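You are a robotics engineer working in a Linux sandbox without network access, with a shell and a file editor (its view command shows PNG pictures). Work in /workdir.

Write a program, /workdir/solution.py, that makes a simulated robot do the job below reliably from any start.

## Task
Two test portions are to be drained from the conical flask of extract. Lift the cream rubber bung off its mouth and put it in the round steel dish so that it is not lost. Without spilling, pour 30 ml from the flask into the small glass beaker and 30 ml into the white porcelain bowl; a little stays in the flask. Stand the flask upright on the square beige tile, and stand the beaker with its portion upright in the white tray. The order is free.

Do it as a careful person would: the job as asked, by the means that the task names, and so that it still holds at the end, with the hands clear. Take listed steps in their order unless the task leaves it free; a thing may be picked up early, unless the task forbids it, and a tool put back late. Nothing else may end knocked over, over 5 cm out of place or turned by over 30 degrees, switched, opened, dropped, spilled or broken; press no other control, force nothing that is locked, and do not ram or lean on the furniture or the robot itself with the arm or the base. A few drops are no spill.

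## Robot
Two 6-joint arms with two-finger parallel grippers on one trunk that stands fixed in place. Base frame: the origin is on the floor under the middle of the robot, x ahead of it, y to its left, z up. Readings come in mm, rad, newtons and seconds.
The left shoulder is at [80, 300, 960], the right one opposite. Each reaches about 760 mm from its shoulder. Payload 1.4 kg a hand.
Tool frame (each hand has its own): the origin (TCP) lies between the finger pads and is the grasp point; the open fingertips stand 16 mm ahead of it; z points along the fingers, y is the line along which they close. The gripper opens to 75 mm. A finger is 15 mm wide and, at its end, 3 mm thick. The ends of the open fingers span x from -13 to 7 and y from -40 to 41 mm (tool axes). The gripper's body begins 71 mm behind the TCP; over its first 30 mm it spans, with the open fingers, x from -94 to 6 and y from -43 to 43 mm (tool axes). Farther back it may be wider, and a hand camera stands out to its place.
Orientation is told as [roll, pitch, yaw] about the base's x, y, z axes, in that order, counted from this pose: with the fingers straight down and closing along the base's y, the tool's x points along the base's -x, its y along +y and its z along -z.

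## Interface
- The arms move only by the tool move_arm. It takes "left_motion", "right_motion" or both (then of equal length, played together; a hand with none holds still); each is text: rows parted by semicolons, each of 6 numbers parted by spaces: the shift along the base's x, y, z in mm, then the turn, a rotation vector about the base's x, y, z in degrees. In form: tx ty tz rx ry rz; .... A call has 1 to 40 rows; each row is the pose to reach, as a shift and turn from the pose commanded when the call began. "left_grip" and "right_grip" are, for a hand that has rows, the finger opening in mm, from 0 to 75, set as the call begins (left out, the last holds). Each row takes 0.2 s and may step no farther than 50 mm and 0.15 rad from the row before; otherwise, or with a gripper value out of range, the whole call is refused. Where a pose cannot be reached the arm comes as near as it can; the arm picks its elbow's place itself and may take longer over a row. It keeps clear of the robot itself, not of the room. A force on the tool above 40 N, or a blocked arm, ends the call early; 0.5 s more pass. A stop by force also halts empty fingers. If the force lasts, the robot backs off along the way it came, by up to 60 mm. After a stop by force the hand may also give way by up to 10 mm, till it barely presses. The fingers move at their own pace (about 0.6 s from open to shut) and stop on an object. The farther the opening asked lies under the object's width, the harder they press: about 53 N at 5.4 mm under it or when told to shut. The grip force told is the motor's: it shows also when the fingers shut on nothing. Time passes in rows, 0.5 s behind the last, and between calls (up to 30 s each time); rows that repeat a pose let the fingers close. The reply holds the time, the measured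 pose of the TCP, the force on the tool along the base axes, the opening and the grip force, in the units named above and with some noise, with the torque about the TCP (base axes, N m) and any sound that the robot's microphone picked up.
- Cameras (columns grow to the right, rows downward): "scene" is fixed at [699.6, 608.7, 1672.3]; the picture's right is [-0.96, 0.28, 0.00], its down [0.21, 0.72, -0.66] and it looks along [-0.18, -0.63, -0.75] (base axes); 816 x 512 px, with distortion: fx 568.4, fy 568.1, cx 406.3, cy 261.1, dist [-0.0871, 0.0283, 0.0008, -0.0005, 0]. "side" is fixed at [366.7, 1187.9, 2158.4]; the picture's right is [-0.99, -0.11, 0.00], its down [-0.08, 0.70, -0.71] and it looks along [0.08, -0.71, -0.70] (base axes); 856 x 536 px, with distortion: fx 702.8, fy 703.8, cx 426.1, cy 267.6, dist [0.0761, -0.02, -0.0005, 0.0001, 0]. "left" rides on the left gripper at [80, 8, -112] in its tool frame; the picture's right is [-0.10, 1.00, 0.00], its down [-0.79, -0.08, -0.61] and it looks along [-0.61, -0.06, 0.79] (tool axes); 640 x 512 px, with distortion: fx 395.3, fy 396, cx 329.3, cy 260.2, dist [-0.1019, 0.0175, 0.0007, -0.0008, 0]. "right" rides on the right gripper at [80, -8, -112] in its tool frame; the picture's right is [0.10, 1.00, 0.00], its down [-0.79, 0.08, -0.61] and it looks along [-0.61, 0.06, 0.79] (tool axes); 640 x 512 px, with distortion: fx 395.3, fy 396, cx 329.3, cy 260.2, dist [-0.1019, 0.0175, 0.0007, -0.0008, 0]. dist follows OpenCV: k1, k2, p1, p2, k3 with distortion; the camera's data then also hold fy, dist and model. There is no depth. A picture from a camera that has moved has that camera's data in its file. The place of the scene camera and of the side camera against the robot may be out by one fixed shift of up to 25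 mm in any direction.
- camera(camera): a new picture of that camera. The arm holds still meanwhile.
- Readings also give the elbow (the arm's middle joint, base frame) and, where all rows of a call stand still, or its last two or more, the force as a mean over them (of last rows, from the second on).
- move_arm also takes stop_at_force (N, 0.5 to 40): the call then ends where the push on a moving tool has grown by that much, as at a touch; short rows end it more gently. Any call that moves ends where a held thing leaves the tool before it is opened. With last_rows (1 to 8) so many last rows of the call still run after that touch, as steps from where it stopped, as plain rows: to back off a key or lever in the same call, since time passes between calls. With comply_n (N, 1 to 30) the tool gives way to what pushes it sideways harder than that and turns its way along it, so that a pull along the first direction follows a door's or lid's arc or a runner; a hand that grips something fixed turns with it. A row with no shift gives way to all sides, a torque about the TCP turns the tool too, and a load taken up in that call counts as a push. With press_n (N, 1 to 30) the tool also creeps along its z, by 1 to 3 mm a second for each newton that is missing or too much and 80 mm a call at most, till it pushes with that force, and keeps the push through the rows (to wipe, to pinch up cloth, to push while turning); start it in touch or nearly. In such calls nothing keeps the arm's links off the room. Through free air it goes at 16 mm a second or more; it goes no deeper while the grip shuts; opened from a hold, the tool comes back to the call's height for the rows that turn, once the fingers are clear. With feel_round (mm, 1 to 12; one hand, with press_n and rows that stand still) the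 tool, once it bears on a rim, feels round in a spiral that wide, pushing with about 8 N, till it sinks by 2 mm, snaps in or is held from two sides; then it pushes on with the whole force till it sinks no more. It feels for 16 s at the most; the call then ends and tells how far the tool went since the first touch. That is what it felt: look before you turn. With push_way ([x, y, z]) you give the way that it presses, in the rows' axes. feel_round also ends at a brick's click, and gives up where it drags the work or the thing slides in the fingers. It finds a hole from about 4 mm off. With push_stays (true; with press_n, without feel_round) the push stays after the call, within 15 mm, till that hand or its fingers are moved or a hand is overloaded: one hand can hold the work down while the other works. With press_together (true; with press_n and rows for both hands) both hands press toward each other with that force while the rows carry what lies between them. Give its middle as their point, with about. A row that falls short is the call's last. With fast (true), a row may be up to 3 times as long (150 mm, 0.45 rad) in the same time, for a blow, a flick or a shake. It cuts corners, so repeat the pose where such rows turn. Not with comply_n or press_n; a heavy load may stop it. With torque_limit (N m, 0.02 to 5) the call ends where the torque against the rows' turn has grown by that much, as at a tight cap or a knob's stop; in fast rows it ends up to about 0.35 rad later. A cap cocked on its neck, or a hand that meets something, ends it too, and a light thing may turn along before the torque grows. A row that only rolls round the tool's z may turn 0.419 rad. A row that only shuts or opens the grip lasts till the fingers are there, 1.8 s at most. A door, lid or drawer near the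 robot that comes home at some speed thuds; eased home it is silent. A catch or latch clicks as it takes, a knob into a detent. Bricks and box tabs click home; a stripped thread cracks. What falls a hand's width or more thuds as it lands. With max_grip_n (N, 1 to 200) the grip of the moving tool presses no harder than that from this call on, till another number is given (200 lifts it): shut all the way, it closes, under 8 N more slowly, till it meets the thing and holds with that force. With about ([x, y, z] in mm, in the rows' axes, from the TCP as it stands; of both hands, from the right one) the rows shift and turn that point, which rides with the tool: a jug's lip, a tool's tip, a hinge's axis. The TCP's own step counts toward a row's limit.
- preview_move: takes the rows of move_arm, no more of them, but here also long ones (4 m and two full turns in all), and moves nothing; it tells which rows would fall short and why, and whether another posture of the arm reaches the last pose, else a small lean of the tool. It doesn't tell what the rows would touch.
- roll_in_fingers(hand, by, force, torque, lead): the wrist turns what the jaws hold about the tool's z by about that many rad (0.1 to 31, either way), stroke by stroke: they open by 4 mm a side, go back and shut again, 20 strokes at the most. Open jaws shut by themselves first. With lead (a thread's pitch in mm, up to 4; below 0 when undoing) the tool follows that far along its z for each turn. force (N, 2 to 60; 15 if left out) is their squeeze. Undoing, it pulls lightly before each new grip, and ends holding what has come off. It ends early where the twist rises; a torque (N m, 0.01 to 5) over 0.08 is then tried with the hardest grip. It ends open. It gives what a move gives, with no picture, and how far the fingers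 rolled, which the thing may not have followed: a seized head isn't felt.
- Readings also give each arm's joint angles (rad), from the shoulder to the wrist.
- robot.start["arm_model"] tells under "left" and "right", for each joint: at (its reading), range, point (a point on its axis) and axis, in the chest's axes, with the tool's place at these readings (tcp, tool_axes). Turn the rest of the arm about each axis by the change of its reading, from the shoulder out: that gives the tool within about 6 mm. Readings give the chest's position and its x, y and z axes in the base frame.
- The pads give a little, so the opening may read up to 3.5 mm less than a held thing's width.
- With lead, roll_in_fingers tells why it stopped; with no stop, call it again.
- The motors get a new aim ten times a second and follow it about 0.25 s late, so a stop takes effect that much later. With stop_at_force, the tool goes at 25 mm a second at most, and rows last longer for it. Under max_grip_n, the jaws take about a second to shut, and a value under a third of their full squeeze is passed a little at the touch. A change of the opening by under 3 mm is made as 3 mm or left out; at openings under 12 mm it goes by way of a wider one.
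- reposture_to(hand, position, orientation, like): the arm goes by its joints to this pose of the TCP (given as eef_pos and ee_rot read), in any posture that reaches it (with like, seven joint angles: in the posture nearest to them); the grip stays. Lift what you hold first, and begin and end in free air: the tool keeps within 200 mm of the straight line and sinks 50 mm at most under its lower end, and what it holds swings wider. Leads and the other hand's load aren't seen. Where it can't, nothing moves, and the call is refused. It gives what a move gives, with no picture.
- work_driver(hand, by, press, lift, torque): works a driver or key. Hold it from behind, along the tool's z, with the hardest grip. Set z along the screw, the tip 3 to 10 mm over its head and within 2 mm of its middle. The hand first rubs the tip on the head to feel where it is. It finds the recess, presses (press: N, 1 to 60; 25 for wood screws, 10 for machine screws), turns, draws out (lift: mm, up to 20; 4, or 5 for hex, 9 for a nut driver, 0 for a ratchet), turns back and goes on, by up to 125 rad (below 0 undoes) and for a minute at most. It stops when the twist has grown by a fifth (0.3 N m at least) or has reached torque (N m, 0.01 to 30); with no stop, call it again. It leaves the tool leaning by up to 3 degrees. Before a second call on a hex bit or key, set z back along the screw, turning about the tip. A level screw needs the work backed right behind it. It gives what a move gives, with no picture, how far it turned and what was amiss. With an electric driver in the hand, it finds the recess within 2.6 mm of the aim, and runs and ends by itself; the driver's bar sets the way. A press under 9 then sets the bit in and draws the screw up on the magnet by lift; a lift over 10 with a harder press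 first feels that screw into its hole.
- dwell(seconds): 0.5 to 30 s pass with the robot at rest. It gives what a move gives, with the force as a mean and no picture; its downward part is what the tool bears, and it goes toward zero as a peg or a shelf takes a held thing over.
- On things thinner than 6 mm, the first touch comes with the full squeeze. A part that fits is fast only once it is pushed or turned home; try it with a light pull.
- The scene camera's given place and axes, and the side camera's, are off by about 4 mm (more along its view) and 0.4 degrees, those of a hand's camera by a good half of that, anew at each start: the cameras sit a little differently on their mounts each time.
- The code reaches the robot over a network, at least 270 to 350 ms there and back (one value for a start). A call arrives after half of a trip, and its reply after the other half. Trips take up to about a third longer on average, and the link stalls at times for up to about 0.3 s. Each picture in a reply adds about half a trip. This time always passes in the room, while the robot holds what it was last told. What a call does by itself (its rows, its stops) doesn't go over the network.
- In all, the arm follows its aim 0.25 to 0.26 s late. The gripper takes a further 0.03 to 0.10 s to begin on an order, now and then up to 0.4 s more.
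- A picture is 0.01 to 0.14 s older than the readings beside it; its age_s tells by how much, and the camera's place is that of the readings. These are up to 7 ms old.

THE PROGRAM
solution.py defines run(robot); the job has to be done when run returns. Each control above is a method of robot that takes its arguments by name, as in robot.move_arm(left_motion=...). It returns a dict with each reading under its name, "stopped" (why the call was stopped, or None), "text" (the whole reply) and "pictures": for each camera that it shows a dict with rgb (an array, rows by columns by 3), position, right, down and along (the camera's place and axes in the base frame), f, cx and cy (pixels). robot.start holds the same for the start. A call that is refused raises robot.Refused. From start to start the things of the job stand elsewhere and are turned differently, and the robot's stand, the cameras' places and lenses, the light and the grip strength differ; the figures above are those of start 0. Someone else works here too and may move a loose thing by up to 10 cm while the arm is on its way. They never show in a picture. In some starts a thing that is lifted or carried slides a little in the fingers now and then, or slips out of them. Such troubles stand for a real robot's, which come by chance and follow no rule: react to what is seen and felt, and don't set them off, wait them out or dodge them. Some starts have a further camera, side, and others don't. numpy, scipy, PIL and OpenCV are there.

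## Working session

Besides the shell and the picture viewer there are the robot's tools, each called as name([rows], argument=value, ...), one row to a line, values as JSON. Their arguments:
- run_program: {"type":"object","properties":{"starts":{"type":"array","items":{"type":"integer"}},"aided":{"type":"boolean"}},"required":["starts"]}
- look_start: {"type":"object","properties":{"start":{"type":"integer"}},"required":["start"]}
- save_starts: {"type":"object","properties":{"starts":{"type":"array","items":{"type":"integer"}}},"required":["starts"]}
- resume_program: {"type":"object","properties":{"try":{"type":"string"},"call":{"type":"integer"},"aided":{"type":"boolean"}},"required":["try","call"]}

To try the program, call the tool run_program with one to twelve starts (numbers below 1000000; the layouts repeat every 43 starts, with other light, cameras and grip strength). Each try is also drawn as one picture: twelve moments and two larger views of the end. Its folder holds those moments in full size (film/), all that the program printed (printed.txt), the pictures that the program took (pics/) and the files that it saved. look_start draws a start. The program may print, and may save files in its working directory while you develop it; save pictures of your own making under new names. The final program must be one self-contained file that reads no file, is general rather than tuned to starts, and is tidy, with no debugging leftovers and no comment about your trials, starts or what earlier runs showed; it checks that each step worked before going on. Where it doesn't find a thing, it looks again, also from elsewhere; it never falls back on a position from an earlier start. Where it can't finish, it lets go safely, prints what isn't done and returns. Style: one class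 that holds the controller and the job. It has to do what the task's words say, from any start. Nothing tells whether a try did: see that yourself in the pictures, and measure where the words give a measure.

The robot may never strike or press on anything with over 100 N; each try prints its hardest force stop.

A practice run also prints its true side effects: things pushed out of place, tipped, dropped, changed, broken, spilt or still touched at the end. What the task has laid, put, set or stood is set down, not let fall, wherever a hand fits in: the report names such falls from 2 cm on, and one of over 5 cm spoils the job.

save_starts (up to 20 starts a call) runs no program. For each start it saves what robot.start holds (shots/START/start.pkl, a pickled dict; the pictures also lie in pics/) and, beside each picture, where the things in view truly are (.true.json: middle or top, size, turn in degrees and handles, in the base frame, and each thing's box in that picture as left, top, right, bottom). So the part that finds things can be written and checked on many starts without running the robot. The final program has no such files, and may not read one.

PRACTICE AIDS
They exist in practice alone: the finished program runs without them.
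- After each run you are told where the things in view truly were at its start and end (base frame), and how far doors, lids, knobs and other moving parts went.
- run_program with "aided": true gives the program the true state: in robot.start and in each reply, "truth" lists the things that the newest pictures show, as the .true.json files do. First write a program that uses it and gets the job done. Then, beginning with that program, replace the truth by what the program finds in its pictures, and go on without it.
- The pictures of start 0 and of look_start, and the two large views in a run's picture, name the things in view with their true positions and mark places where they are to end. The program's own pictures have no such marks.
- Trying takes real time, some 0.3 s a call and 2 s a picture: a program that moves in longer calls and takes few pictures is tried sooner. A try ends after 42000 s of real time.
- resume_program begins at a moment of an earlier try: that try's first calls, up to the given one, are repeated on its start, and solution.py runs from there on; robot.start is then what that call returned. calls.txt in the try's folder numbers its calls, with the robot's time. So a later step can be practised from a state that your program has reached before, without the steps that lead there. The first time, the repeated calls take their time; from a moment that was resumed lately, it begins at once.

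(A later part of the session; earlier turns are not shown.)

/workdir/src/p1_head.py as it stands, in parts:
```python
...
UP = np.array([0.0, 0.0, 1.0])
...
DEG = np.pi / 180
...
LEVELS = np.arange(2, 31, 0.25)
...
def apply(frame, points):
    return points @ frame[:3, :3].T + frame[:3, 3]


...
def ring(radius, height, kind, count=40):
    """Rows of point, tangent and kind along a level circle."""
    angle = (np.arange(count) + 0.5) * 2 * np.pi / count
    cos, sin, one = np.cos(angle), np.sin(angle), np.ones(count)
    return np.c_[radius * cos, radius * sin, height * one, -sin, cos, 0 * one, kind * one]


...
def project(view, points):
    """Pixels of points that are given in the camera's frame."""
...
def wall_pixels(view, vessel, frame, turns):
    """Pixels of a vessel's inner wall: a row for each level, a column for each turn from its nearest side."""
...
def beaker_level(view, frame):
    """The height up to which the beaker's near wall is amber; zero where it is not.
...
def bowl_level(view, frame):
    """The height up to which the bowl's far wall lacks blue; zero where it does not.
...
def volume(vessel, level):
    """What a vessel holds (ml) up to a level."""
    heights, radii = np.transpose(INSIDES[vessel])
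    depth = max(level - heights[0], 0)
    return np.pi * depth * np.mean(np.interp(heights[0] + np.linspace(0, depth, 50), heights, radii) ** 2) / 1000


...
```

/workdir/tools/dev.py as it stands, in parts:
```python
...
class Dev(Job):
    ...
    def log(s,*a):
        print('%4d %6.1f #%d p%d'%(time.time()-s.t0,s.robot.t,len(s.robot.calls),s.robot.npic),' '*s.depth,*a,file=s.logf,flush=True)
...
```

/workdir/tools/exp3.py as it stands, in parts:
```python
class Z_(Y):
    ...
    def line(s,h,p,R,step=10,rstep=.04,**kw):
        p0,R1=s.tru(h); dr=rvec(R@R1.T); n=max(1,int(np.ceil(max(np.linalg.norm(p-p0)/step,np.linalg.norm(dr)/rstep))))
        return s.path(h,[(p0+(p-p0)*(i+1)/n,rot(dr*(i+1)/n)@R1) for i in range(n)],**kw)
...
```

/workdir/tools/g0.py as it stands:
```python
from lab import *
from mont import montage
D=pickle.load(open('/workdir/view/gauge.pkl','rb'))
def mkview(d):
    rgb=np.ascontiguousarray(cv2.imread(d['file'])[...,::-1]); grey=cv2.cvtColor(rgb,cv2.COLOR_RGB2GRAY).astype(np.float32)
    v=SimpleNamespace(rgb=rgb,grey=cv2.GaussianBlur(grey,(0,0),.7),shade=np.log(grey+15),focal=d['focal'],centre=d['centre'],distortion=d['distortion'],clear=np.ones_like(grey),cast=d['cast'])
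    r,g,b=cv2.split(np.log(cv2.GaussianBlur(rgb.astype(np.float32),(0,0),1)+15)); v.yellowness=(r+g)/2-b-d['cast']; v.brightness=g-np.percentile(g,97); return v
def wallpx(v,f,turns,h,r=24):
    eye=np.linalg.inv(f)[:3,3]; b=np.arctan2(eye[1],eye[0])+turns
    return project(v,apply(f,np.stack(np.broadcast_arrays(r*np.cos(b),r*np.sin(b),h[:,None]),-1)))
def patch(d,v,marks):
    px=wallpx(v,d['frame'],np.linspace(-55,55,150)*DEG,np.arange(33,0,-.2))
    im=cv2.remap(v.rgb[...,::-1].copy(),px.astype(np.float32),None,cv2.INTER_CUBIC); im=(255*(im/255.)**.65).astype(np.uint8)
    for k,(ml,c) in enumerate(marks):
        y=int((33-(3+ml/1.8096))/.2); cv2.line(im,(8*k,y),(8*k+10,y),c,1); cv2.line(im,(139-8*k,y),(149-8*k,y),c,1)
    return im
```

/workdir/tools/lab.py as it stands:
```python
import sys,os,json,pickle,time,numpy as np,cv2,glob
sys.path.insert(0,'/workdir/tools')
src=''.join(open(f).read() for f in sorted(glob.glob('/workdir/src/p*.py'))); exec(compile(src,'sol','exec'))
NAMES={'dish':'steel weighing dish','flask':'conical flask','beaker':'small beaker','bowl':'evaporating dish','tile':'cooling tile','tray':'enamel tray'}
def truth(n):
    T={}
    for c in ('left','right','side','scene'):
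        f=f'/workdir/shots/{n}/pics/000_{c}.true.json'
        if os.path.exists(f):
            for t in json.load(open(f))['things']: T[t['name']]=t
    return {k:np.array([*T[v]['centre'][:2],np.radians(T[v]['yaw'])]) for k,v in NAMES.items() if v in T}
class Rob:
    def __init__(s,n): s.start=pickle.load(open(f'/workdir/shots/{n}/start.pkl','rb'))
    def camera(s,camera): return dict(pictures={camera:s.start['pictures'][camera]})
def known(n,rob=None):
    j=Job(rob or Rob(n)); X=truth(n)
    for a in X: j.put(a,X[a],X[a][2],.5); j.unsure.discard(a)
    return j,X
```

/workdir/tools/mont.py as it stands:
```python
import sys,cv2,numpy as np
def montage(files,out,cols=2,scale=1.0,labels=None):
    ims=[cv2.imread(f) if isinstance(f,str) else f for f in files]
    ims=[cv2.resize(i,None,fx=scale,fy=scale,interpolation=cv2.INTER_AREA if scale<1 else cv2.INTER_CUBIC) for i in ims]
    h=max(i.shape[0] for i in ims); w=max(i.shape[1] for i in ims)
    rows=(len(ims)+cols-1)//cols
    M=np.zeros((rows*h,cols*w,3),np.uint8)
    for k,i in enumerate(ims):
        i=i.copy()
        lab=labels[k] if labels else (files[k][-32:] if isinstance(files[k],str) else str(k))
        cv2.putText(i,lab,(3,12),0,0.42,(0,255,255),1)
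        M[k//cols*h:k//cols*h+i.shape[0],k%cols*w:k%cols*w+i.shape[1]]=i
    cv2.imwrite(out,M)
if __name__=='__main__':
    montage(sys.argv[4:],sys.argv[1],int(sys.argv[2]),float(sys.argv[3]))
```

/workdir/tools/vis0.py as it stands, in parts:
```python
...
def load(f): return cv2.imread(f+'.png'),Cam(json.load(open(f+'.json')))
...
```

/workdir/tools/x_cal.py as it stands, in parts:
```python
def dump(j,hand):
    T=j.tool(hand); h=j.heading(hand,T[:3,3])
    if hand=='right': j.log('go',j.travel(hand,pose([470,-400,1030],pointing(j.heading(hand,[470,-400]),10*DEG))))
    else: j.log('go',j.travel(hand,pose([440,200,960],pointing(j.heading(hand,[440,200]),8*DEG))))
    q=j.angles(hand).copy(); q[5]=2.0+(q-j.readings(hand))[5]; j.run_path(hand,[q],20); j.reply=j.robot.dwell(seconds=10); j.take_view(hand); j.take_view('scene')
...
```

View /workdir/view/a.png

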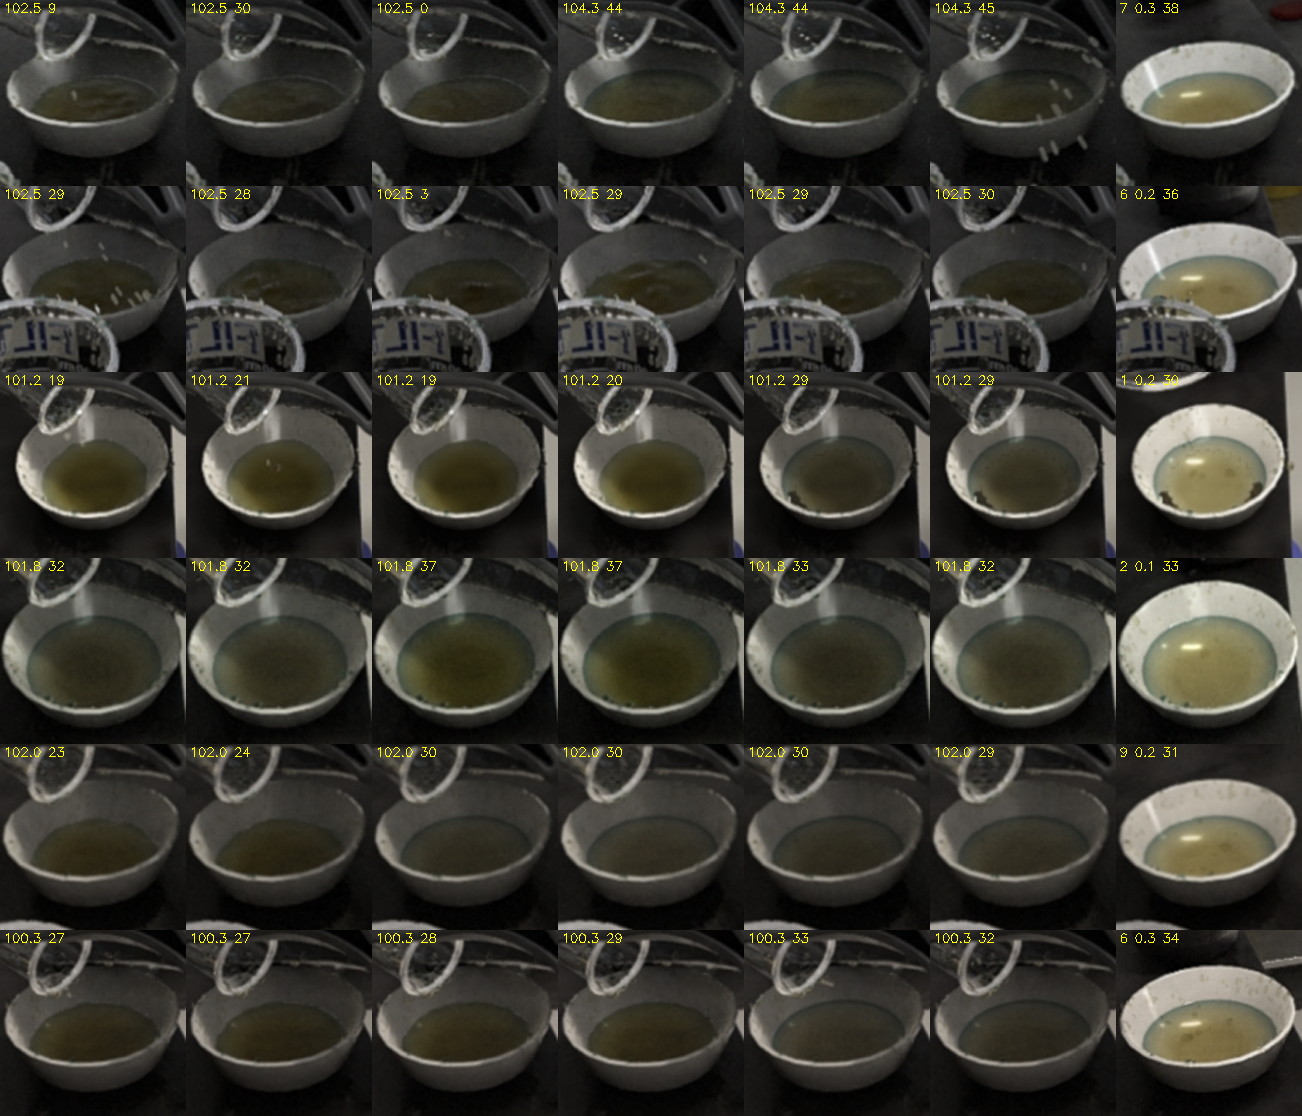

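```bash
cd /workdir; export OMP_NUM_THREADS=1 OPENBLAS_NUM_THREADS=1; cat > tools/h4.py <<'E'
from g0 import *
D=pickle.load(open('/workdir/view/gauge%s.pkl'%sys.argv[1],'rb'))
ims=[];labs=[]
for w in sys.argv[2:]:
    for d in [d for d in D if d['name']==sys.argv[1]+'_start'+w and d['ves']=='beaker'][-1:]:
        v=mkview(d); p=project(v,apply(d['frame'],UP*30)); im=v.rgb[...,::-1].copy(); S=2.7
        im=cv2.resize(cv2.getRectSubPix(im,(160,160),(float(p[0]),float(p[1]))),None,fx=S,fy=S,interpolation=cv2.INTER_CUBIC); im=(255*(im/255.)**.6).astype(np.uint8)
        for r,z,c in ((25,0,(0,0,255)),(24.5,beaker_level(v,d['frame']),(0,255,0)),(26.5,72,(255,0,0))):
            for q in project(v,apply(d['frame'],ring(r,z,0,24)[:,:3])): cv2.circle(im,tuple(((q-p+80)*S-.5).round().astype(int)),1,c,-1)
        ims.append(im[::-1,::-1].copy()); labs.append('%s %s %.1f'%(w,d['tag'][-5:],d['old']))
montage(ims,'/workdir/view/a.png',3,1,labs)
E
cd tools; python h4.py 027 29086 28217 14 0 3 34
```

```text
(no output)
```

View /workdir/view/a.png

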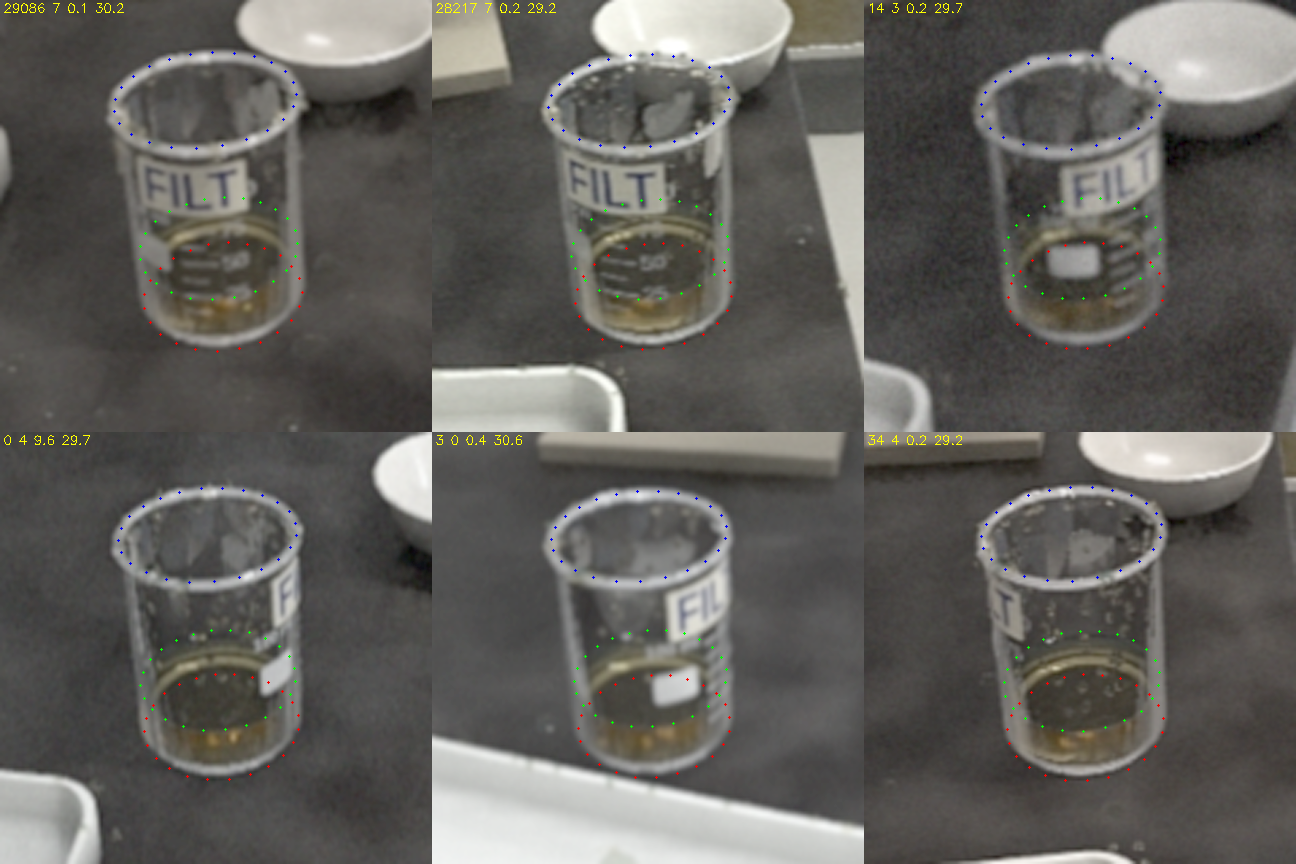

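```bash
cd /workdir; export OMP_NUM_THREADS=1 OPENBLAS_NUM_THREADS=1; for s in 0 3 10 14 20 22 28217 29 29086 34 37 42; do echo; echo -n "== $s: "; grep -E 'GAUGE beaker' runs/027_start$s/log.txt | awk '{split($7,a,"/"); if ($7!=l) {printf "[%s]", $7; n=0}; l=$7; printf "%.0f ", $8; if (++n==3) printf "(%d) ", $1-t; t=$1}'; done; echo; cat > tools/h5.py <<'E'
from g0 import *
from collections import defaultdict
G=defaultdict(list); T={}
for d in D:
    if d['ves']=='beaker' and d['rest']: G[d['name']].append(volume('beaker',beaker_level(mkview(d),d['frame'])))
    elif d['ves']=='beaker' and ' ' in d['tag']: T[d['name']]=d['tag'].split()[1]
print(sorted((round(float(np.median(v[-3:])),1),k[1:].replace('_start',':'),T.get(k)) for k,v in G.items()))
E
cd tools; python h5.py
```

```text
== 0: [91.0/90]0 0 0 (36) [92.6/92]19 19 19 (36) [94.2/94]23 23 24 (34) [94.7/94]30 31 31 (27) [9.6/10]30 30 30 (3) 
== 3: [90.8/90]0 0 0 (32) [92.6/92]18 16 15 (26) [93.9/93]22 24 24 (25) [94.7/94]27 27 27 (22) 27 26 29 [95.2/95]31 31 31 (22) [0.4/1]30 30 31 (4) 
== 10: [90.6/91]0 0 0 (38) [92.4/92]21 21 21 (37) [93.7/94]28 28 28 (31) 30 30 30 [0.3/1]29 30 29 (3) 
== 14: [90.8/91]0 0 0 (41) [92.4/92]18 19 19 (12) [93.8/94]25 25 28 (29) [94.6/94]31 31 30 (3) [0.2/0]30 30 30 (4) 
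== 20: [91.1/91]0 13 14 (38) [92.2/92]19 21 19 (39) [93.5/93]26 27 28 (32) [94.1/94]30 30 30 (26) [0.5/1]29 29 29 (3) 
== 22: [90.8/91]15 17 18 (33) [92.5/93]23 21 24 (25) [93.1/94]26 26 26 (3) [93.7/94]31 32 31 (22) [0.2/1]30 [0.2/2]30 30 
== 28217: [90.9/90]0 0 0 (31) [92.5/92]18 18 20 (31) [93.9/93]23 26 26 (25) [94.2/94]29 29 29 (26) [95.0/95]29 30 31 (24) [0.2/0]29 29 29 (4) 
== 29: [91.1/90]0 0 0 (30) [92.3/91]16 16 16 (35) [94.1/93]23 23 23 (12) [94.8/94]27 27 26 (23) [95.2/94]31 32 32 (21) [0.2/1]31 31 31 (3) 
== 29086: [90.9/91]15 [90.9/90]0 0 [92.4/92]18 17 18 (38) [93.6/93]21 20 23 (38) [94.4/94]27 27 28 (27) [95.4/95]31 31 32 (25) [0.1/1]30 30 30 (4) 
== 34: [91.0/91]13 0 15 (33) [92.5/92]19 19 19 (21) [93.6/93]25 22 23 (3) [94.7/94]30 30 31 (23) [0.2/1]29 30 29 (3) 
== 37: [90.8/90]0 0 0 (36) [92.7/92]18 22 17 (33) [93.8/93]21 21 21 (25) [95.4/95]30 30 31 (27) [0.2/0]30 30 30 (3) 
== 42: [90.9/90]0 0 0 (37) [92.3/92]15 [92.3/91]19 16 [94.0/93]26 23 26 (33) [94.7/94]29 29 29 (28) [0.2/1]29 29 29 (3) 
[(0.0, '15:5', None), (28.8, '21:69404', None), (29.2, '12:13', '106.4'), (29.2, '12:25', '102.5'), (29.7, '12:24', '105.5'), (30.2, '12:5', '106.6'), (30.6, '12:1', '105.9'), (31.1, '12:8', '103.6'), (31.6, '12:12', '102.0'), (31.6, '12:15', '106.1'), (31.6, '15:15', '96.2'), (31.6, '16:50', '97.5'), (32.1, '17:81', '95.6'), (32.5, '12:0', '105.9'), (32.5, '15:20', '95.1'), (32.5, '17:69', '96.6'), (32.5, '17:76', '98.5'), (32.5, '19:74', '96.4'), (32.5, '21:17827', None), (33.0, '12:27', '101.6'), (33.0, '16:53', '94.7'), (33.0, '16:57', '95.8'), (33.0, '17:64', '96.5'), (33.0, '17:78', '96.0'), (33.0, '19:51', '97.3'), (33.5, '15:0', '95.7'), (33.5, '16:48', '98.0'), (33.5, '17:55', '96.0'), (33.5, '17:88', '98.4'), (33.5, '20:154', '95.3'), (33.5, '20:197', '95.5'),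 (33.5, '21:40', None), (33.5, '21:41', None), (33.5, '21:43503', None), (33.9, '15:31', '95.8'), (33.9, '17:56', '95.6'), (33.9, '17:73', '95.1'), (33.9, '19:44', '96.5'), (33.9, '21:37760', None), (34.4, '16:54', '96.6'), (34.4, '17:74', '96.8'), (34.4, '19:76', '96.8'), (34.4, '19:80', '96.2'), (34.4, '20:99', '94.5'), (34.4, '21:28217', None), (34.4, '21:80133', None), (34.9, '12:18', '103.9'), (34.9, '15:8', '93.9'), (34.9, '20:142', '95.5'), (34.9, '21:25651', None), (34.9, '21:45618', None), (35.4, '16:47', '97.3'), (35.4, '19:71', '95.5'), (35.8, '15:6', '94.2'), (35.8, '16:66', '95.3'), (35.8, '19:65', '96.3'), (35.8, '20:98', '96.4'), (35.8, '21:42', None), (39.6, '21:29086', None)]
```

```bash
cd /workdir; export OMP_NUM_THREADS=1 OPENBLAS_NUM_THREADS=1; cat > tools/h6.py <<'E'
from g0 import *
D=D+pickle.load(open('/workdir/view/gauge027.pkl','rb')); out=[]
turns=np.linspace(75,285,85)*DEG
for d in D:
    if d['ves']!='bowl': continue
    v=mkview(d); px=wall_pixels(v,'bowl',d['frame'],turns).astype(np.float32)
    e=dict(d); e['patch']=cv2.remap(cv2.GaussianBlur(v.rgb.astype(np.float32),(0,0),1),px,None,cv2.INTER_LINEAR); e['now']=volume('bowl',bowl_level(v,d['frame'])); out.append(e)
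pickle.dump(out,open('/workdir/view/bowl.pkl','wb')); print(len(out))
E
cat > tools/h7.py <<'E'
from g0 import *
B=pickle.load(open('/workdir/view/bowl.pkl','rb')); ims=[];labs=[]
for w in sys.argv[1:]:
    S=[d for d in B if d['name']=='027_start'+w]
    for a,b in ((-14,-11),(-11,-8),(-8,-5),(-5,-3),(-3,None)):
        P=np.mean([d['patch'] for d in S[a:b]],0); L=np.log(P+5); L=L-np.median(L[-32:],0)
        im=np.clip(170+200*(L.mean(2,keepdims=True)+2*(L-L.mean(2,keepdims=True))),0,255).astype(np.uint8)[::-1,:,::-1]
        ims.append(cv2.resize(im,(255,150),interpolation=cv2.INTER_CUBIC)); labs.append(w+' '+' '.join('%.0f'%d['now'] for d in S[a:b]))
montage(ims,'/workdir/view/a.png',5,1,labs)
E
cd tools; python h6.py; python h7.py 0 37 20 28217 29086 34 22 3
```

```text
1045
```

View /workdir/view/a.png

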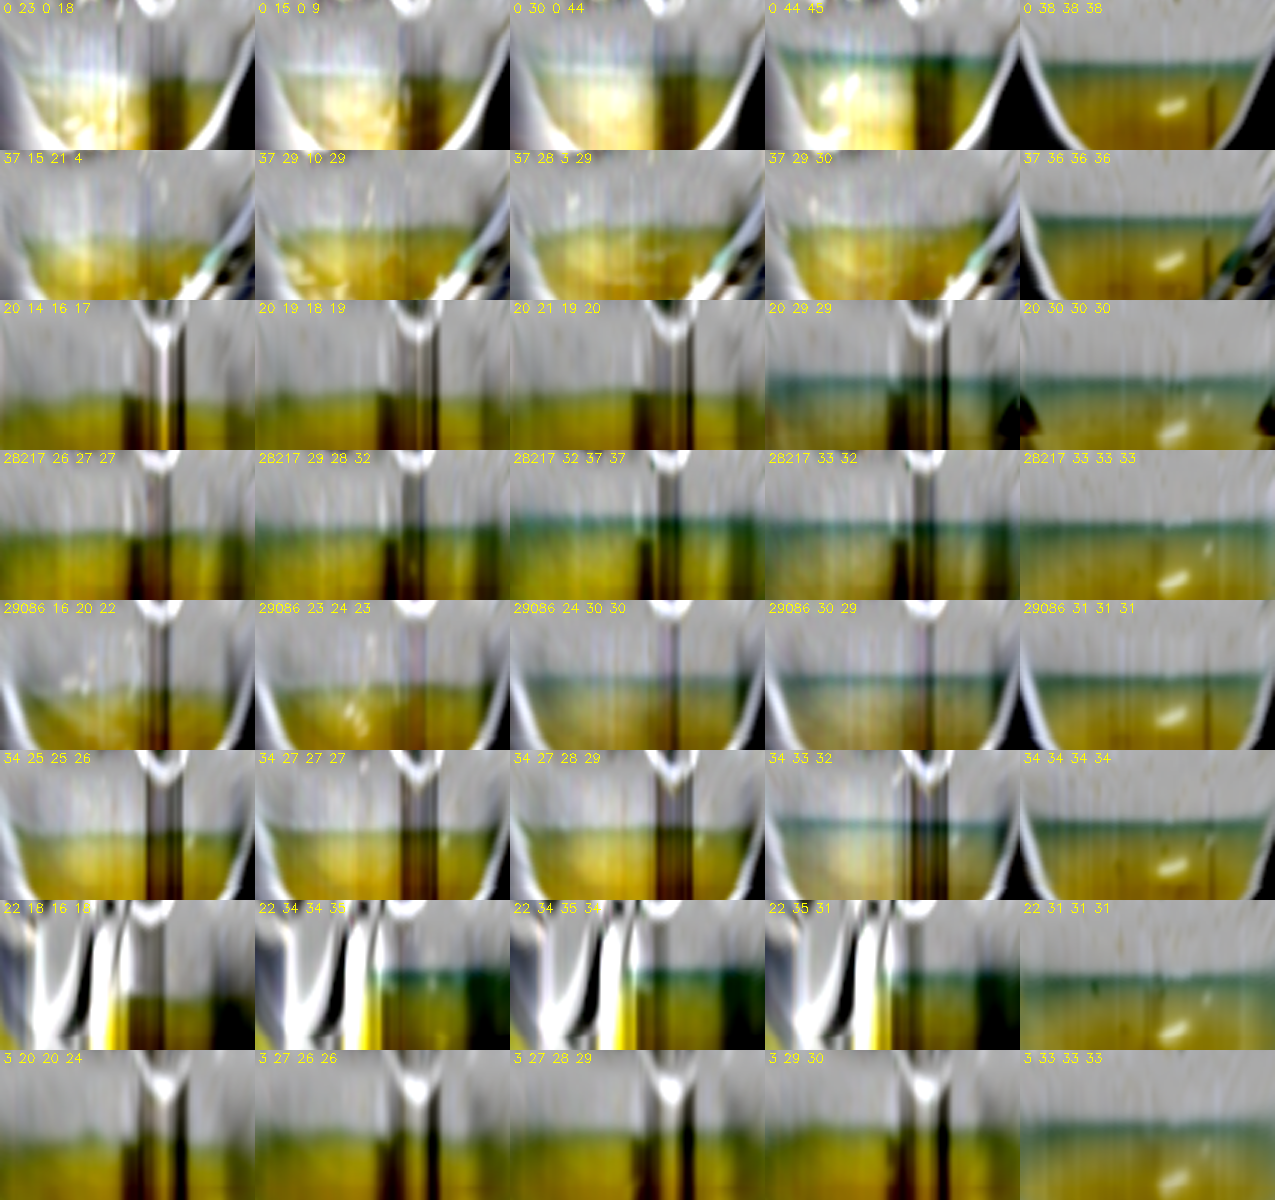

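```bash
cd /workdir; export OMP_NUM_THREADS=1 OPENBLAS_NUM_THREADS=1; cat > tools/h8.py <<'E'
from g0 import *
B=pickle.load(open('/workdir/view/bowl.pkl','rb')); ims=[];labs=[]
for w in '0 3 10 14 20 22 28217 29 29086 34 37'.split():
    S=[d for d in B if d['name']=='027_start'+w]; im=np.full((260,320,3),30,np.uint8)
    lv=np.interp(S[-1]['now'],[volume('bowl',l) for l in LEVELS],LEVELS)
    X=lambda l:(l-lv+12)*18; Y=lambda y:200-y*600
    cv2.line(im,(int(X(lv)),0),(int(X(lv)),260),(90,90,90)); cv2.line(im,(0,200),(320,200),(90,90,90))
    for k in range(-10,5,2): cv2.line(im,(int(X(lv+k)),195),(int(X(lv+k)),205),(90,90,90))
    for d in [d for d in S if d['tag'].split()[1]==S[-4]['tag'].split()[1]][-8:]+S[-1:]:
        L=np.log(d['patch']+5); L=L-np.median(L[-32:],0); r,g,b=L.transpose(2,0,1)
        for f,c in (((r+g)/2-b,(0,255,255)),(g-r,(255,200,0))):
            p=np.median(f[:,12:-12],1); cv2.polylines(im,[np.c_[X(LEVELS),Y(p)].astype(np.int32)],False,(0,0,255) if d['rest'] else c,1,cv2.LINE_AA)
    ims.append(im); labs.append(w+' %.1f'%S[-1]['now'])
montage(ims,'/workdir/view/a.png',4,1,labs)
E
cd tools; python h8.py
```

```text
(no output)
```

View /workdir/view/a.png

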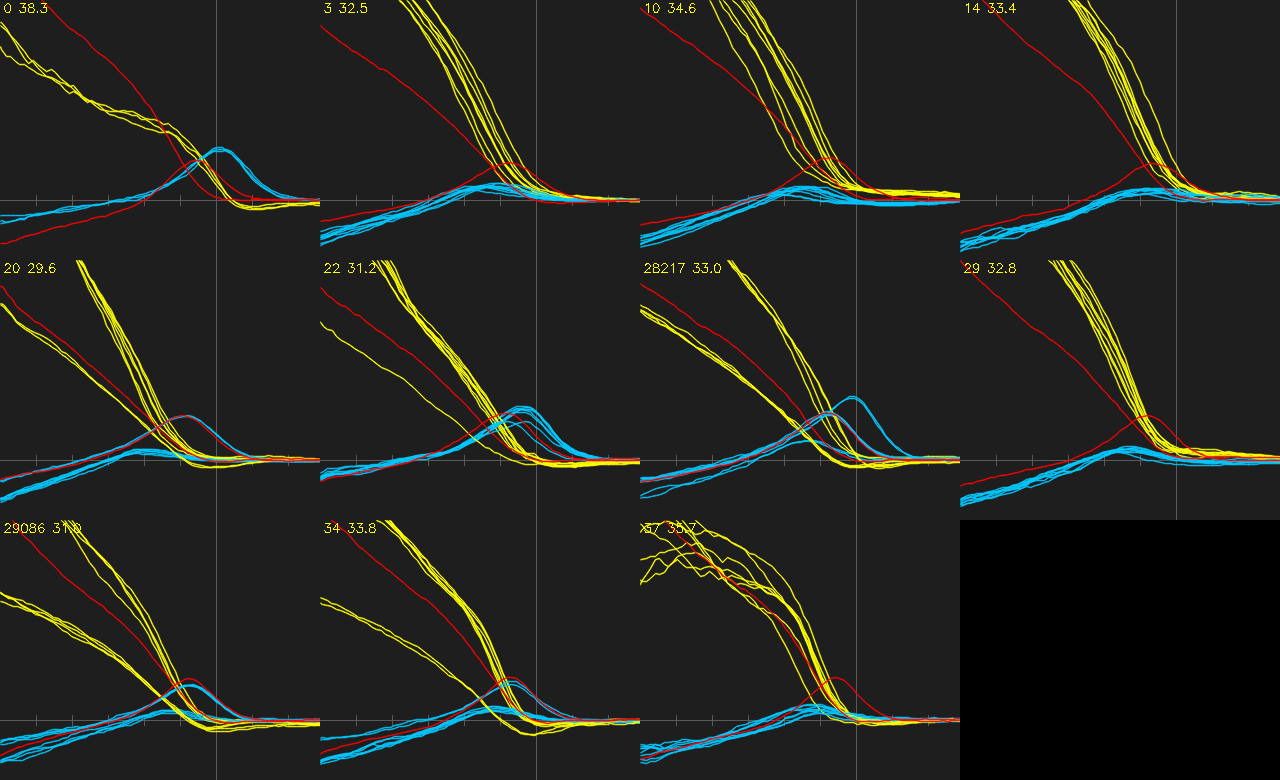

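```bash
cd /workdir; export OMP_NUM_THREADS=1 OPENBLAS_NUM_THREADS=1; cat > tools/h9.py <<'E'
from g0 import *
from collections import defaultdict
B=pickle.load(open('/workdir/view/bowl.pkl','rb')); G=defaultdict(list); VOL=[volume('bowl',l) for l in LEVELS]
for d in B: G[d['name']].append(d)
def prof(d,al,w):
    L=np.log(d['patch']+15); L=L-np.median(L[-24:],0); r,g,b=L.transpose(2,0,1)
    return np.median(((r+g)/2-b+al*(g-r))[:,w:-w:2],1)
def cross(p,t):
    k=p.argmax()
    if p[k]<.08: return 0
    i=k+np.argmax(p[k:]<t); return LEVELS[i]-.25*(t-p[i])/(p[i-1]-p[i])
res=[]
for al in (-.25,0,.25,.5):
  for w in (12,20):
    P={id(d):prof(d,al,w) for d in B if d['rest'] or d['name']>'027'}
    for t,e in ((.02,0),(.03,0),(.04,0),(.06,0),(.03,.5),(.03,1),(.04,1),(.02,1),(.04,.5)):
        f=lambda d:(1+e)*cross(P[id(d)],t)-e*cross(P[id(d)],2*t)
        R=[];H=[]
        for n,S in G.items():
            if not S[-1]['rest'] or S[-1]['now']<20: continue
            lv=np.interp(np.median([d['now'] for d in S[-3:]]),VOL,LEVELS); R.append(np.median([f(d) for d in S[-3:]])-lv)
            if n>'027':
                h=[f(d)-lv for d in S if d['tag'].split()[1]==S[-4]['tag'].split()[1]][-5:]; H+=[np.median(h[i:i+3]) for i in range(len(h)-2)]
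        res.append((np.std(H),al,w,t,e,np.mean(H),np.min(H),np.max(H),np.mean(R),np.std(R),len(R)))
for r in sorted(res)[:25]: print(np.round(r,2).tolist())
print([np.round(r,2).tolist() for r in res if r[1]==0 and r[2]==12])
E
cd tools; python h9.py
```

```text
[0.69, 0.25, 20.0, 0.04, 1.0, -0.22, -1.25, 1.4, -0.02, 0.31, 66.0]
[0.71, 0.25, 12.0, 0.04, 1.0, -0.3, -1.56, 1.53, 0.02, 0.32, 66.0]
[0.74, 0.0, 20.0, 0.04, 1.0, -0.53, -1.86, 1.03, -0.77, 0.35, 66.0]
[0.74, 0.5, 12.0, 0.03, 1.0, 0.2, -1.13, 1.85, 0.74, 0.18, 66.0]
[0.74, 0.25, 12.0, 0.03, 1.0, -0.21, -1.48, 1.14, 0.12, 0.3, 66.0]
[0.74, 0.5, 20.0, 0.03, 1.0, 0.26, -1.02, 1.65, 0.66, 0.19, 66.0]
[0.74, 0.5, 12.0, 0.04, 1.0, 0.05, -1.46, 2.04, 0.77, 0.2, 66.0]
[0.75, 0.0, 12.0, 0.04, 1.0, -0.56, -1.93, 0.89, -0.77, 0.34, 66.0]
[0.75, 0.5, 12.0, 0.04, 0.5, -0.58, -1.89, 1.23, -0.04, 0.18, 66.0]
[0.77, 0.5, 20.0, 0.03, 0.5, -0.24, -1.43, 1.23, 0.09, 0.18, 66.0]
[0.77, 0.5, 20.0, 0.04, 1.0, 0.11, -1.27, 1.89, 0.68, 0.2, 66.0]
[0.77, 0.25, 20.0, 0.04, 0.5, -0.79, -2.1, 0.73, -0.74, 0.29, 66.0]
[0.77, 0.5, 12.0, 0.03, 0.5, -0.32, -1.55, 1.33, 0.15, 0.17, 66.0]
[0.77, 0.5, 20.0, 0.04, 0.5, -0.5, -1.71, 1.25, -0.09, 0.18, 66.0]
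[0.79, 0.25, 20.0, 0.03, 1.0, -0.05, -1.15, 1.3, 0.08, 0.3, 66.0]
[0.79, 0.25, 12.0, 0.04, 0.5, -0.89, -2.26, 0.68, -0.73, 0.3, 66.0]
[0.8, 0.5, 12.0, 0.02, 1.0, 0.52, -0.78, 1.82, 0.88, 0.22, 66.0]
[0.81, 0.25, 12.0, 0.03, 0.5, -0.68, -2.03, 0.69, -0.47, 0.28, 66.0]
[0.81, 0.5, 12.0, 0.02, 0.0, -0.35, -1.77, 1.14, 0.01, 0.19, 66.0]
[0.82, -0.25, 20.0, 0.04, 1.0, -0.71, -2.21, 0.62, -1.36, 0.33, 66.0]
[0.83, 0.0, 20.0, 0.03, 1.0, -0.33, -1.75, 0.99, -0.7, 0.36, 66.0]
[0.83, 0.25, 20.0, 0.03, 0.5, -0.51, -1.77, 0.84, -0.49, 0.29, 66.0]
[0.83, 0.0, 20.0, 0.04, 0.5, -1.06, -2.66, 0.32, -1.38, 0.33, 66.0]
[0.84, 0.5, 12.0, 0.03, 0.0, -0.84, -2.37, 0.8, -0.45, 0.18, 66.0]
[0.85, 0.5, 20.0, 0.03, 0.0, -0.74, -2.1, 0.82, -0.48, 0.19, 66.0]
[[1.02, 0.0, 12.0, 0.02, 0.0, -0.92, -2.87, 0.56, -1.3, 0.36, 66.0], [0.96, 0.0, 12.0, 0.03, 0.0, -1.34, -3.29, -0.05, -1.7, 0.34, 66.0], [0.99, 0.0, 12.0, 0.04, 0.0, -1.67, -3.66, -0.36, -2.05, 0.33, 66.0], [1.11, 0.0, 12.0, 0.06, 0.0, -2.25, -4.5, -0.92, -2.7, 0.36, 66.0], [0.92, 0.0, 12.0, 0.03, 0.5, -0.89, -2.7, 0.38, -1.19, 0.35, 66.0], [0.87, 0.0, 12.0, 0.03, 1.0, -0.45, -2.12, 0.82, -0.69, 0.38, 66.0], [0.75, 0.0, 12.0, 0.04, 1.0, -0.56, -1.93, 0.89, -0.77, 0.34, 66.0], [1.06, 0.0, 12.0, 0.02, 1.0, -0.2, -2.07, 1.69, -0.54, 0.43, 66.0], [0.85, 0.0, 12.0, 0.04, 0.5, -1.11, -2.8, 0.2, -1.41, 0.32, 66.0]]
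```

```bash
cd /workdir; export OMP_NUM_THREADS=1 OPENBLAS_NUM_THREADS=1; sed '/^res=\[\]/,$d' tools/h9.py > tools/h10.py; cat >> tools/h10.py <<'E'
for al,t in ((.25,.04),(.5,.04),(.25,.05)):
  print(al,t)
  def f(d):
    p=prof(d,al,18); return volume('bowl',2*cross(p,t)-cross(p,2*t)-3*(al-.25)) if p.max()>2*t else 0
  for n,S in G.items():
    if n<'027': continue
    l=None; print(n[9:],end=': ')
    for d in S:
        tt=d['tag'].split()[1]
        if tt!=l: print('[%s]'%tt,end=''); l=tt
        print('%.0f'%f(d),end=' ')
    print('| %.1f'%S[-1]['now'])
E
cd tools; python h10.py
```

```text
0.25 0.04
0: [96.0]0 0 0 [97.2]0 0 0 [99.1]12 13 13 [100.3]18 17 17 [102.2]28 21 32 [102.5]31 32 27 34 33 36 37 36 [104.3]43 43 43 [0.3]38 38 38 | 38.3
10: [94.5]0 0 0 [96.0]8 5 6 [97.7]19 20 22 [99.5]31 24 26 26 28 30 26 29 [100.1]33 31 33 34 35 34 36 36 [0.3]35 35 36 | 34.6
14: [95.1]0 0 0 [96.7]8 8 9 [98.3]19 19 19 [100.0]27 24 27 25 25 28 25 27 [100.7]27 32 32 34 34 33 33 33 38 35 35 36 36 36 37 35 [0.1]34 34 34 | 33.4
20: [94.9]0 0 0 [96.4]0 0 0 [98.3]11 10 13 [99.7]21 21 23 [101.2]22 24 25 26 24 26 25 27 [0.2]28 28 28 | 29.6
22: [94.6]0 0 2 [96.2]2 8 7 [97.6]11 11 11 [99.2]22 20 21 [100.4]32 31 31 32 31 32 32 27 [0.1]31 30 31 | 31.2
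28217: [96.0]0 0 7 [97.3]7 9 10 [99.1]15 14 13 [100.8]25 26 25 [101.3]27 30 29 29 33 31 30 30 [101.8]32 31 32 30 35 35 31 30 [0.1]32 32 32 | 33.0
29: [95.9]0 0 0 [97.6]9 6 6 [99.1]15 16 19 [100.9]26 26 27 [101.7]31 31 32 33 30 32 32 31 [0.4]34 33 34 | 32.8
29086: [96.6]0 8 7 [97.8]5 5 5 [99.3]16 15 17 [101.0]16 20 20 21 23 22 27 25 [102.0]27 28 27 27 28 29 27 29 [0.2]30 30 31 | 31.0
3: [96.2]0 0 0 [97.6]0 16 0 [99.2]11 9 9 [100.7]19 21 21 [102.2]27 27 24 27 26 27 27 27 [103.2]28 31 31 32 31 32 32 35 [0.3]32 32 32 | 32.5
34: [96.0]7 6 7 [97.2]13 10 12 [99.0]27 23 26 [99.7]29 29 28 28 29 29 29 30 [100.3]30 30 31 32 32 32 30 30 [0.3]33 33 33 | 33.8
37: [96.3]7 0 10 [98.1]8 10 9 [99.6]16 18 20 [101.2]22 24 25 23 25 24 25 27 [102.5]33 30 34 33 33 32 33 34 [0.2]35 35 35 | 35.7
42: [91.1]0 0 0 [0.7]0 0 0 [92.9]0 0 0 [94.2]0 2 2 [96.0]8 8 9 [97.4]19 19 17 [98.8]21 21 25 25 26 25 28 26 [99.1]31 31 30 30 30 31 31 30 [98.8]35 35 36 35 36 36 36 35 | 39.1
0.5 0.04
0: [96.0]0 0 0 [97.2]0 0 0 [99.1]10 11 11 [100.3]16 16 15 [102.2]25 22 31 [102.5]29 31 28 31 31 34 34 34 [104.3]43 42 42 [0.3]38 38 38 | 38.3
10: [94.5]0 0 0 [96.0]5 3 5 [97.7]17 18 19 [99.5]28 22 24 24 25 27 24 27 [100.1]31 27 30 32 32 32 34 34 [0.3]34 34 35 | 34.6
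14: [95.1]0 0 0 [96.7]6 6 7 [98.3]17 17 16 [100.0]26 22 26 24 23 25 23 24 [100.7]24 29 30 31 31 31 31 31 35 33 33 34 34 34 34 33 [0.1]33 33 33 | 33.4
20: [94.9]0 0 0 [96.4]0 0 0 [98.3]9 8 11 [99.7]19 19 21 [101.2]20 21 23 23 22 24 26 28 [0.2]30 30 29 | 29.6
22: [94.6]0 0 1 [96.2]1 7 6 [97.6]8 9 10 [99.2]20 18 19 [100.4]32 31 31 32 31 31 32 27 [0.1]31 31 31 | 31.2
28217: [96.0]0 0 5 [97.3]5 8 6 [99.1]13 12 12 [100.8]23 24 23 [101.3]25 28 27 27 31 28 28 27 [101.8]30 29 33 32 35 34 32 31 [0.1]32 32 32 | 33.0
29: [95.9]0 0 0 [97.6]7 4 4 [99.1]13 14 17 [100.9]23 24 25 [101.7]30 29 30 29 29 30 30 29 [0.4]34 32 33 | 32.8
29086: [96.6]0 6 4 [97.8]3 3 3 [99.3]14 13 15 [101.0]14 18 19 19 21 20 25 23 [102.0]25 26 25 25 27 29 29 29 [0.2]30 29 30 | 31.0
3: [96.2]0 0 0 [97.6]0 13 0 [99.2]9 7 7 [100.7]17 19 19 [102.2]25 25 21 26 24 25 25 25 [103.2]26 29 29 30 29 30 30 33 [0.3]32 32 32 | 32.5
34: [96.0]5 4 5 [97.2]11 9 11 [99.0]25 22 23 [99.7]27 27 26 26 27 27 27 27 [100.3]28 28 29 29 30 30 30 31 [0.3]32 32 32 | 33.8
37: [96.3]6 0 8 [98.1]6 8 7 [99.6]14 16 18 [101.2]21 22 24 21 24 22 23 25 [102.5]32 28 32 31 31 30 31 31 [0.2]35 35 35 | 35.7
42: [91.1]0 0 0 [0.7]0 0 0 [92.9]0 0 0 [94.2]0 1 1 [96.0]7 6 7 [97.4]17 17 15 [98.8]19 19 23 23 24 23 26 24 [99.1]29 29 28 28 28 29 32 31 [98.8]35 35 36 35 36 36 35 35 | 39.1
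0.25 0.05
0: [96.0]0 0 0 [97.2]0 0 0 [99.1]12 13 13 [100.3]18 18 18 [102.2]29 19 32 [102.5]30 32 26 39 35 34 39 38 [104.3]48 50 50 [0.3]38 38 38 | 38.3
10: [94.5]0 0 0 [96.0]4 4 6 [97.7]18 19 20 [99.5]28 24 26 25 26 29 26 29 [100.1]32 28 32 33 34 33 36 35 [0.3]35 35 35 | 34.6
14: [95.1]0 0 0 [96.7]7 7 8 [98.3]19 18 18 [100.0]26 23 26 25 25 27 24 26 [100.7]27 31 32 32 33 33 32 33 36 33 34 35 36 35 37 35 [0.1]34 34 34 | 33.4
20: [94.9]0 0 0 [96.4]0 0 0 [98.3]10 9 12 [99.7]21 20 23 [101.2]22 23 24 25 24 26 26 26 [0.2]27 28 27 | 29.6
22: [94.6]0 0 3 [96.2]3 8 7 [97.6]10 10 11 [99.2]21 20 21 [100.4]31 31 31 32 31 31 31 27 [0.1]31 30 30 | 31.2
28217: [96.0]0 0 6 [97.3]7 8 8 [99.1]14 13 13 [100.8]25 25 25 [101.3]27 30 29 29 32 30 30 30 [101.8]31 31 33 30 35 35 32 30 [0.1]33 33 32 | 33.0
29: [95.9]0 0 0 [97.6]9 5 5 [99.1]14 15 18 [100.9]25 26 27 [101.7]31 31 32 31 30 31 31 31 [0.4]33 33 34 | 32.8
29086: [96.6]0 8 5 [97.8]5 5 5 [99.3]16 15 17 [101.0]15 20 20 22 23 22 26 25 [102.0]27 28 27 27 30 31 28 30 [0.2]31 30 31 | 31.0
3: [96.2]0 0 0 [97.6]0 13 0 [99.2]9 8 8 [100.7]19 20 20 [102.2]26 26 23 26 26 26 27 27 [103.2]28 30 31 31 31 31 31 34 [0.3]32 32 32 | 32.5
34: [96.0]7 5 7 [97.2]12 10 12 [99.0]26 24 25 [99.7]28 29 28 28 29 29 29 29 [100.3]30 30 31 32 32 32 32 30 [0.3]33 33 33 | 33.8
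37: [96.3]7 0 10 [98.1]8 10 9 [99.6]16 18 20 [101.2]22 24 25 22 25 25 25 27 [102.5]33 30 34 32 33 32 32 33 [0.2]35 35 35 | 35.7
42: [91.1]0 0 0 [0.7]0 0 0 [92.9]0 0 0 [94.2]0 3 2 [96.0]8 8 8 [97.4]18 18 17 [98.8]20 20 25 25 25 25 28 27 [99.1]31 31 30 29 30 31 31 31 [98.8]35 35 35 35 36 36 36 35 | 39.1
```

```bash
cd /workdir; export OMP_NUM_THREADS=1 OPENBLAS_NUM_THREADS=1; cat > tools/h11.py <<'E'
from g0 import *
D=D+pickle.load(open('/workdir/view/gauge027.pkl','rb'))
ims=[];labs=[]
for w in sys.argv[1:]:
    d=[d for d in D if d['name']==w.replace(':','_start') and d['ves']=='bowl'][-1]
    v=mkview(d); p=project(v,apply(d['frame'],UP*0)); im=v.rgb[...,::-1].copy()
    im=im[:260,130:560]; im=(255*(im/255.)**.6).astype(np.uint8)
    ims.append(im[::-1,::-1].copy()); labs.append(w)
montage(ims,'/workdir/view/a.png',2,1.5,labs)
E
cd tools; python h11.py 021:29086 027:29086 021:28217 027:28217 027:34 027:20
```

```text
(no output)
```

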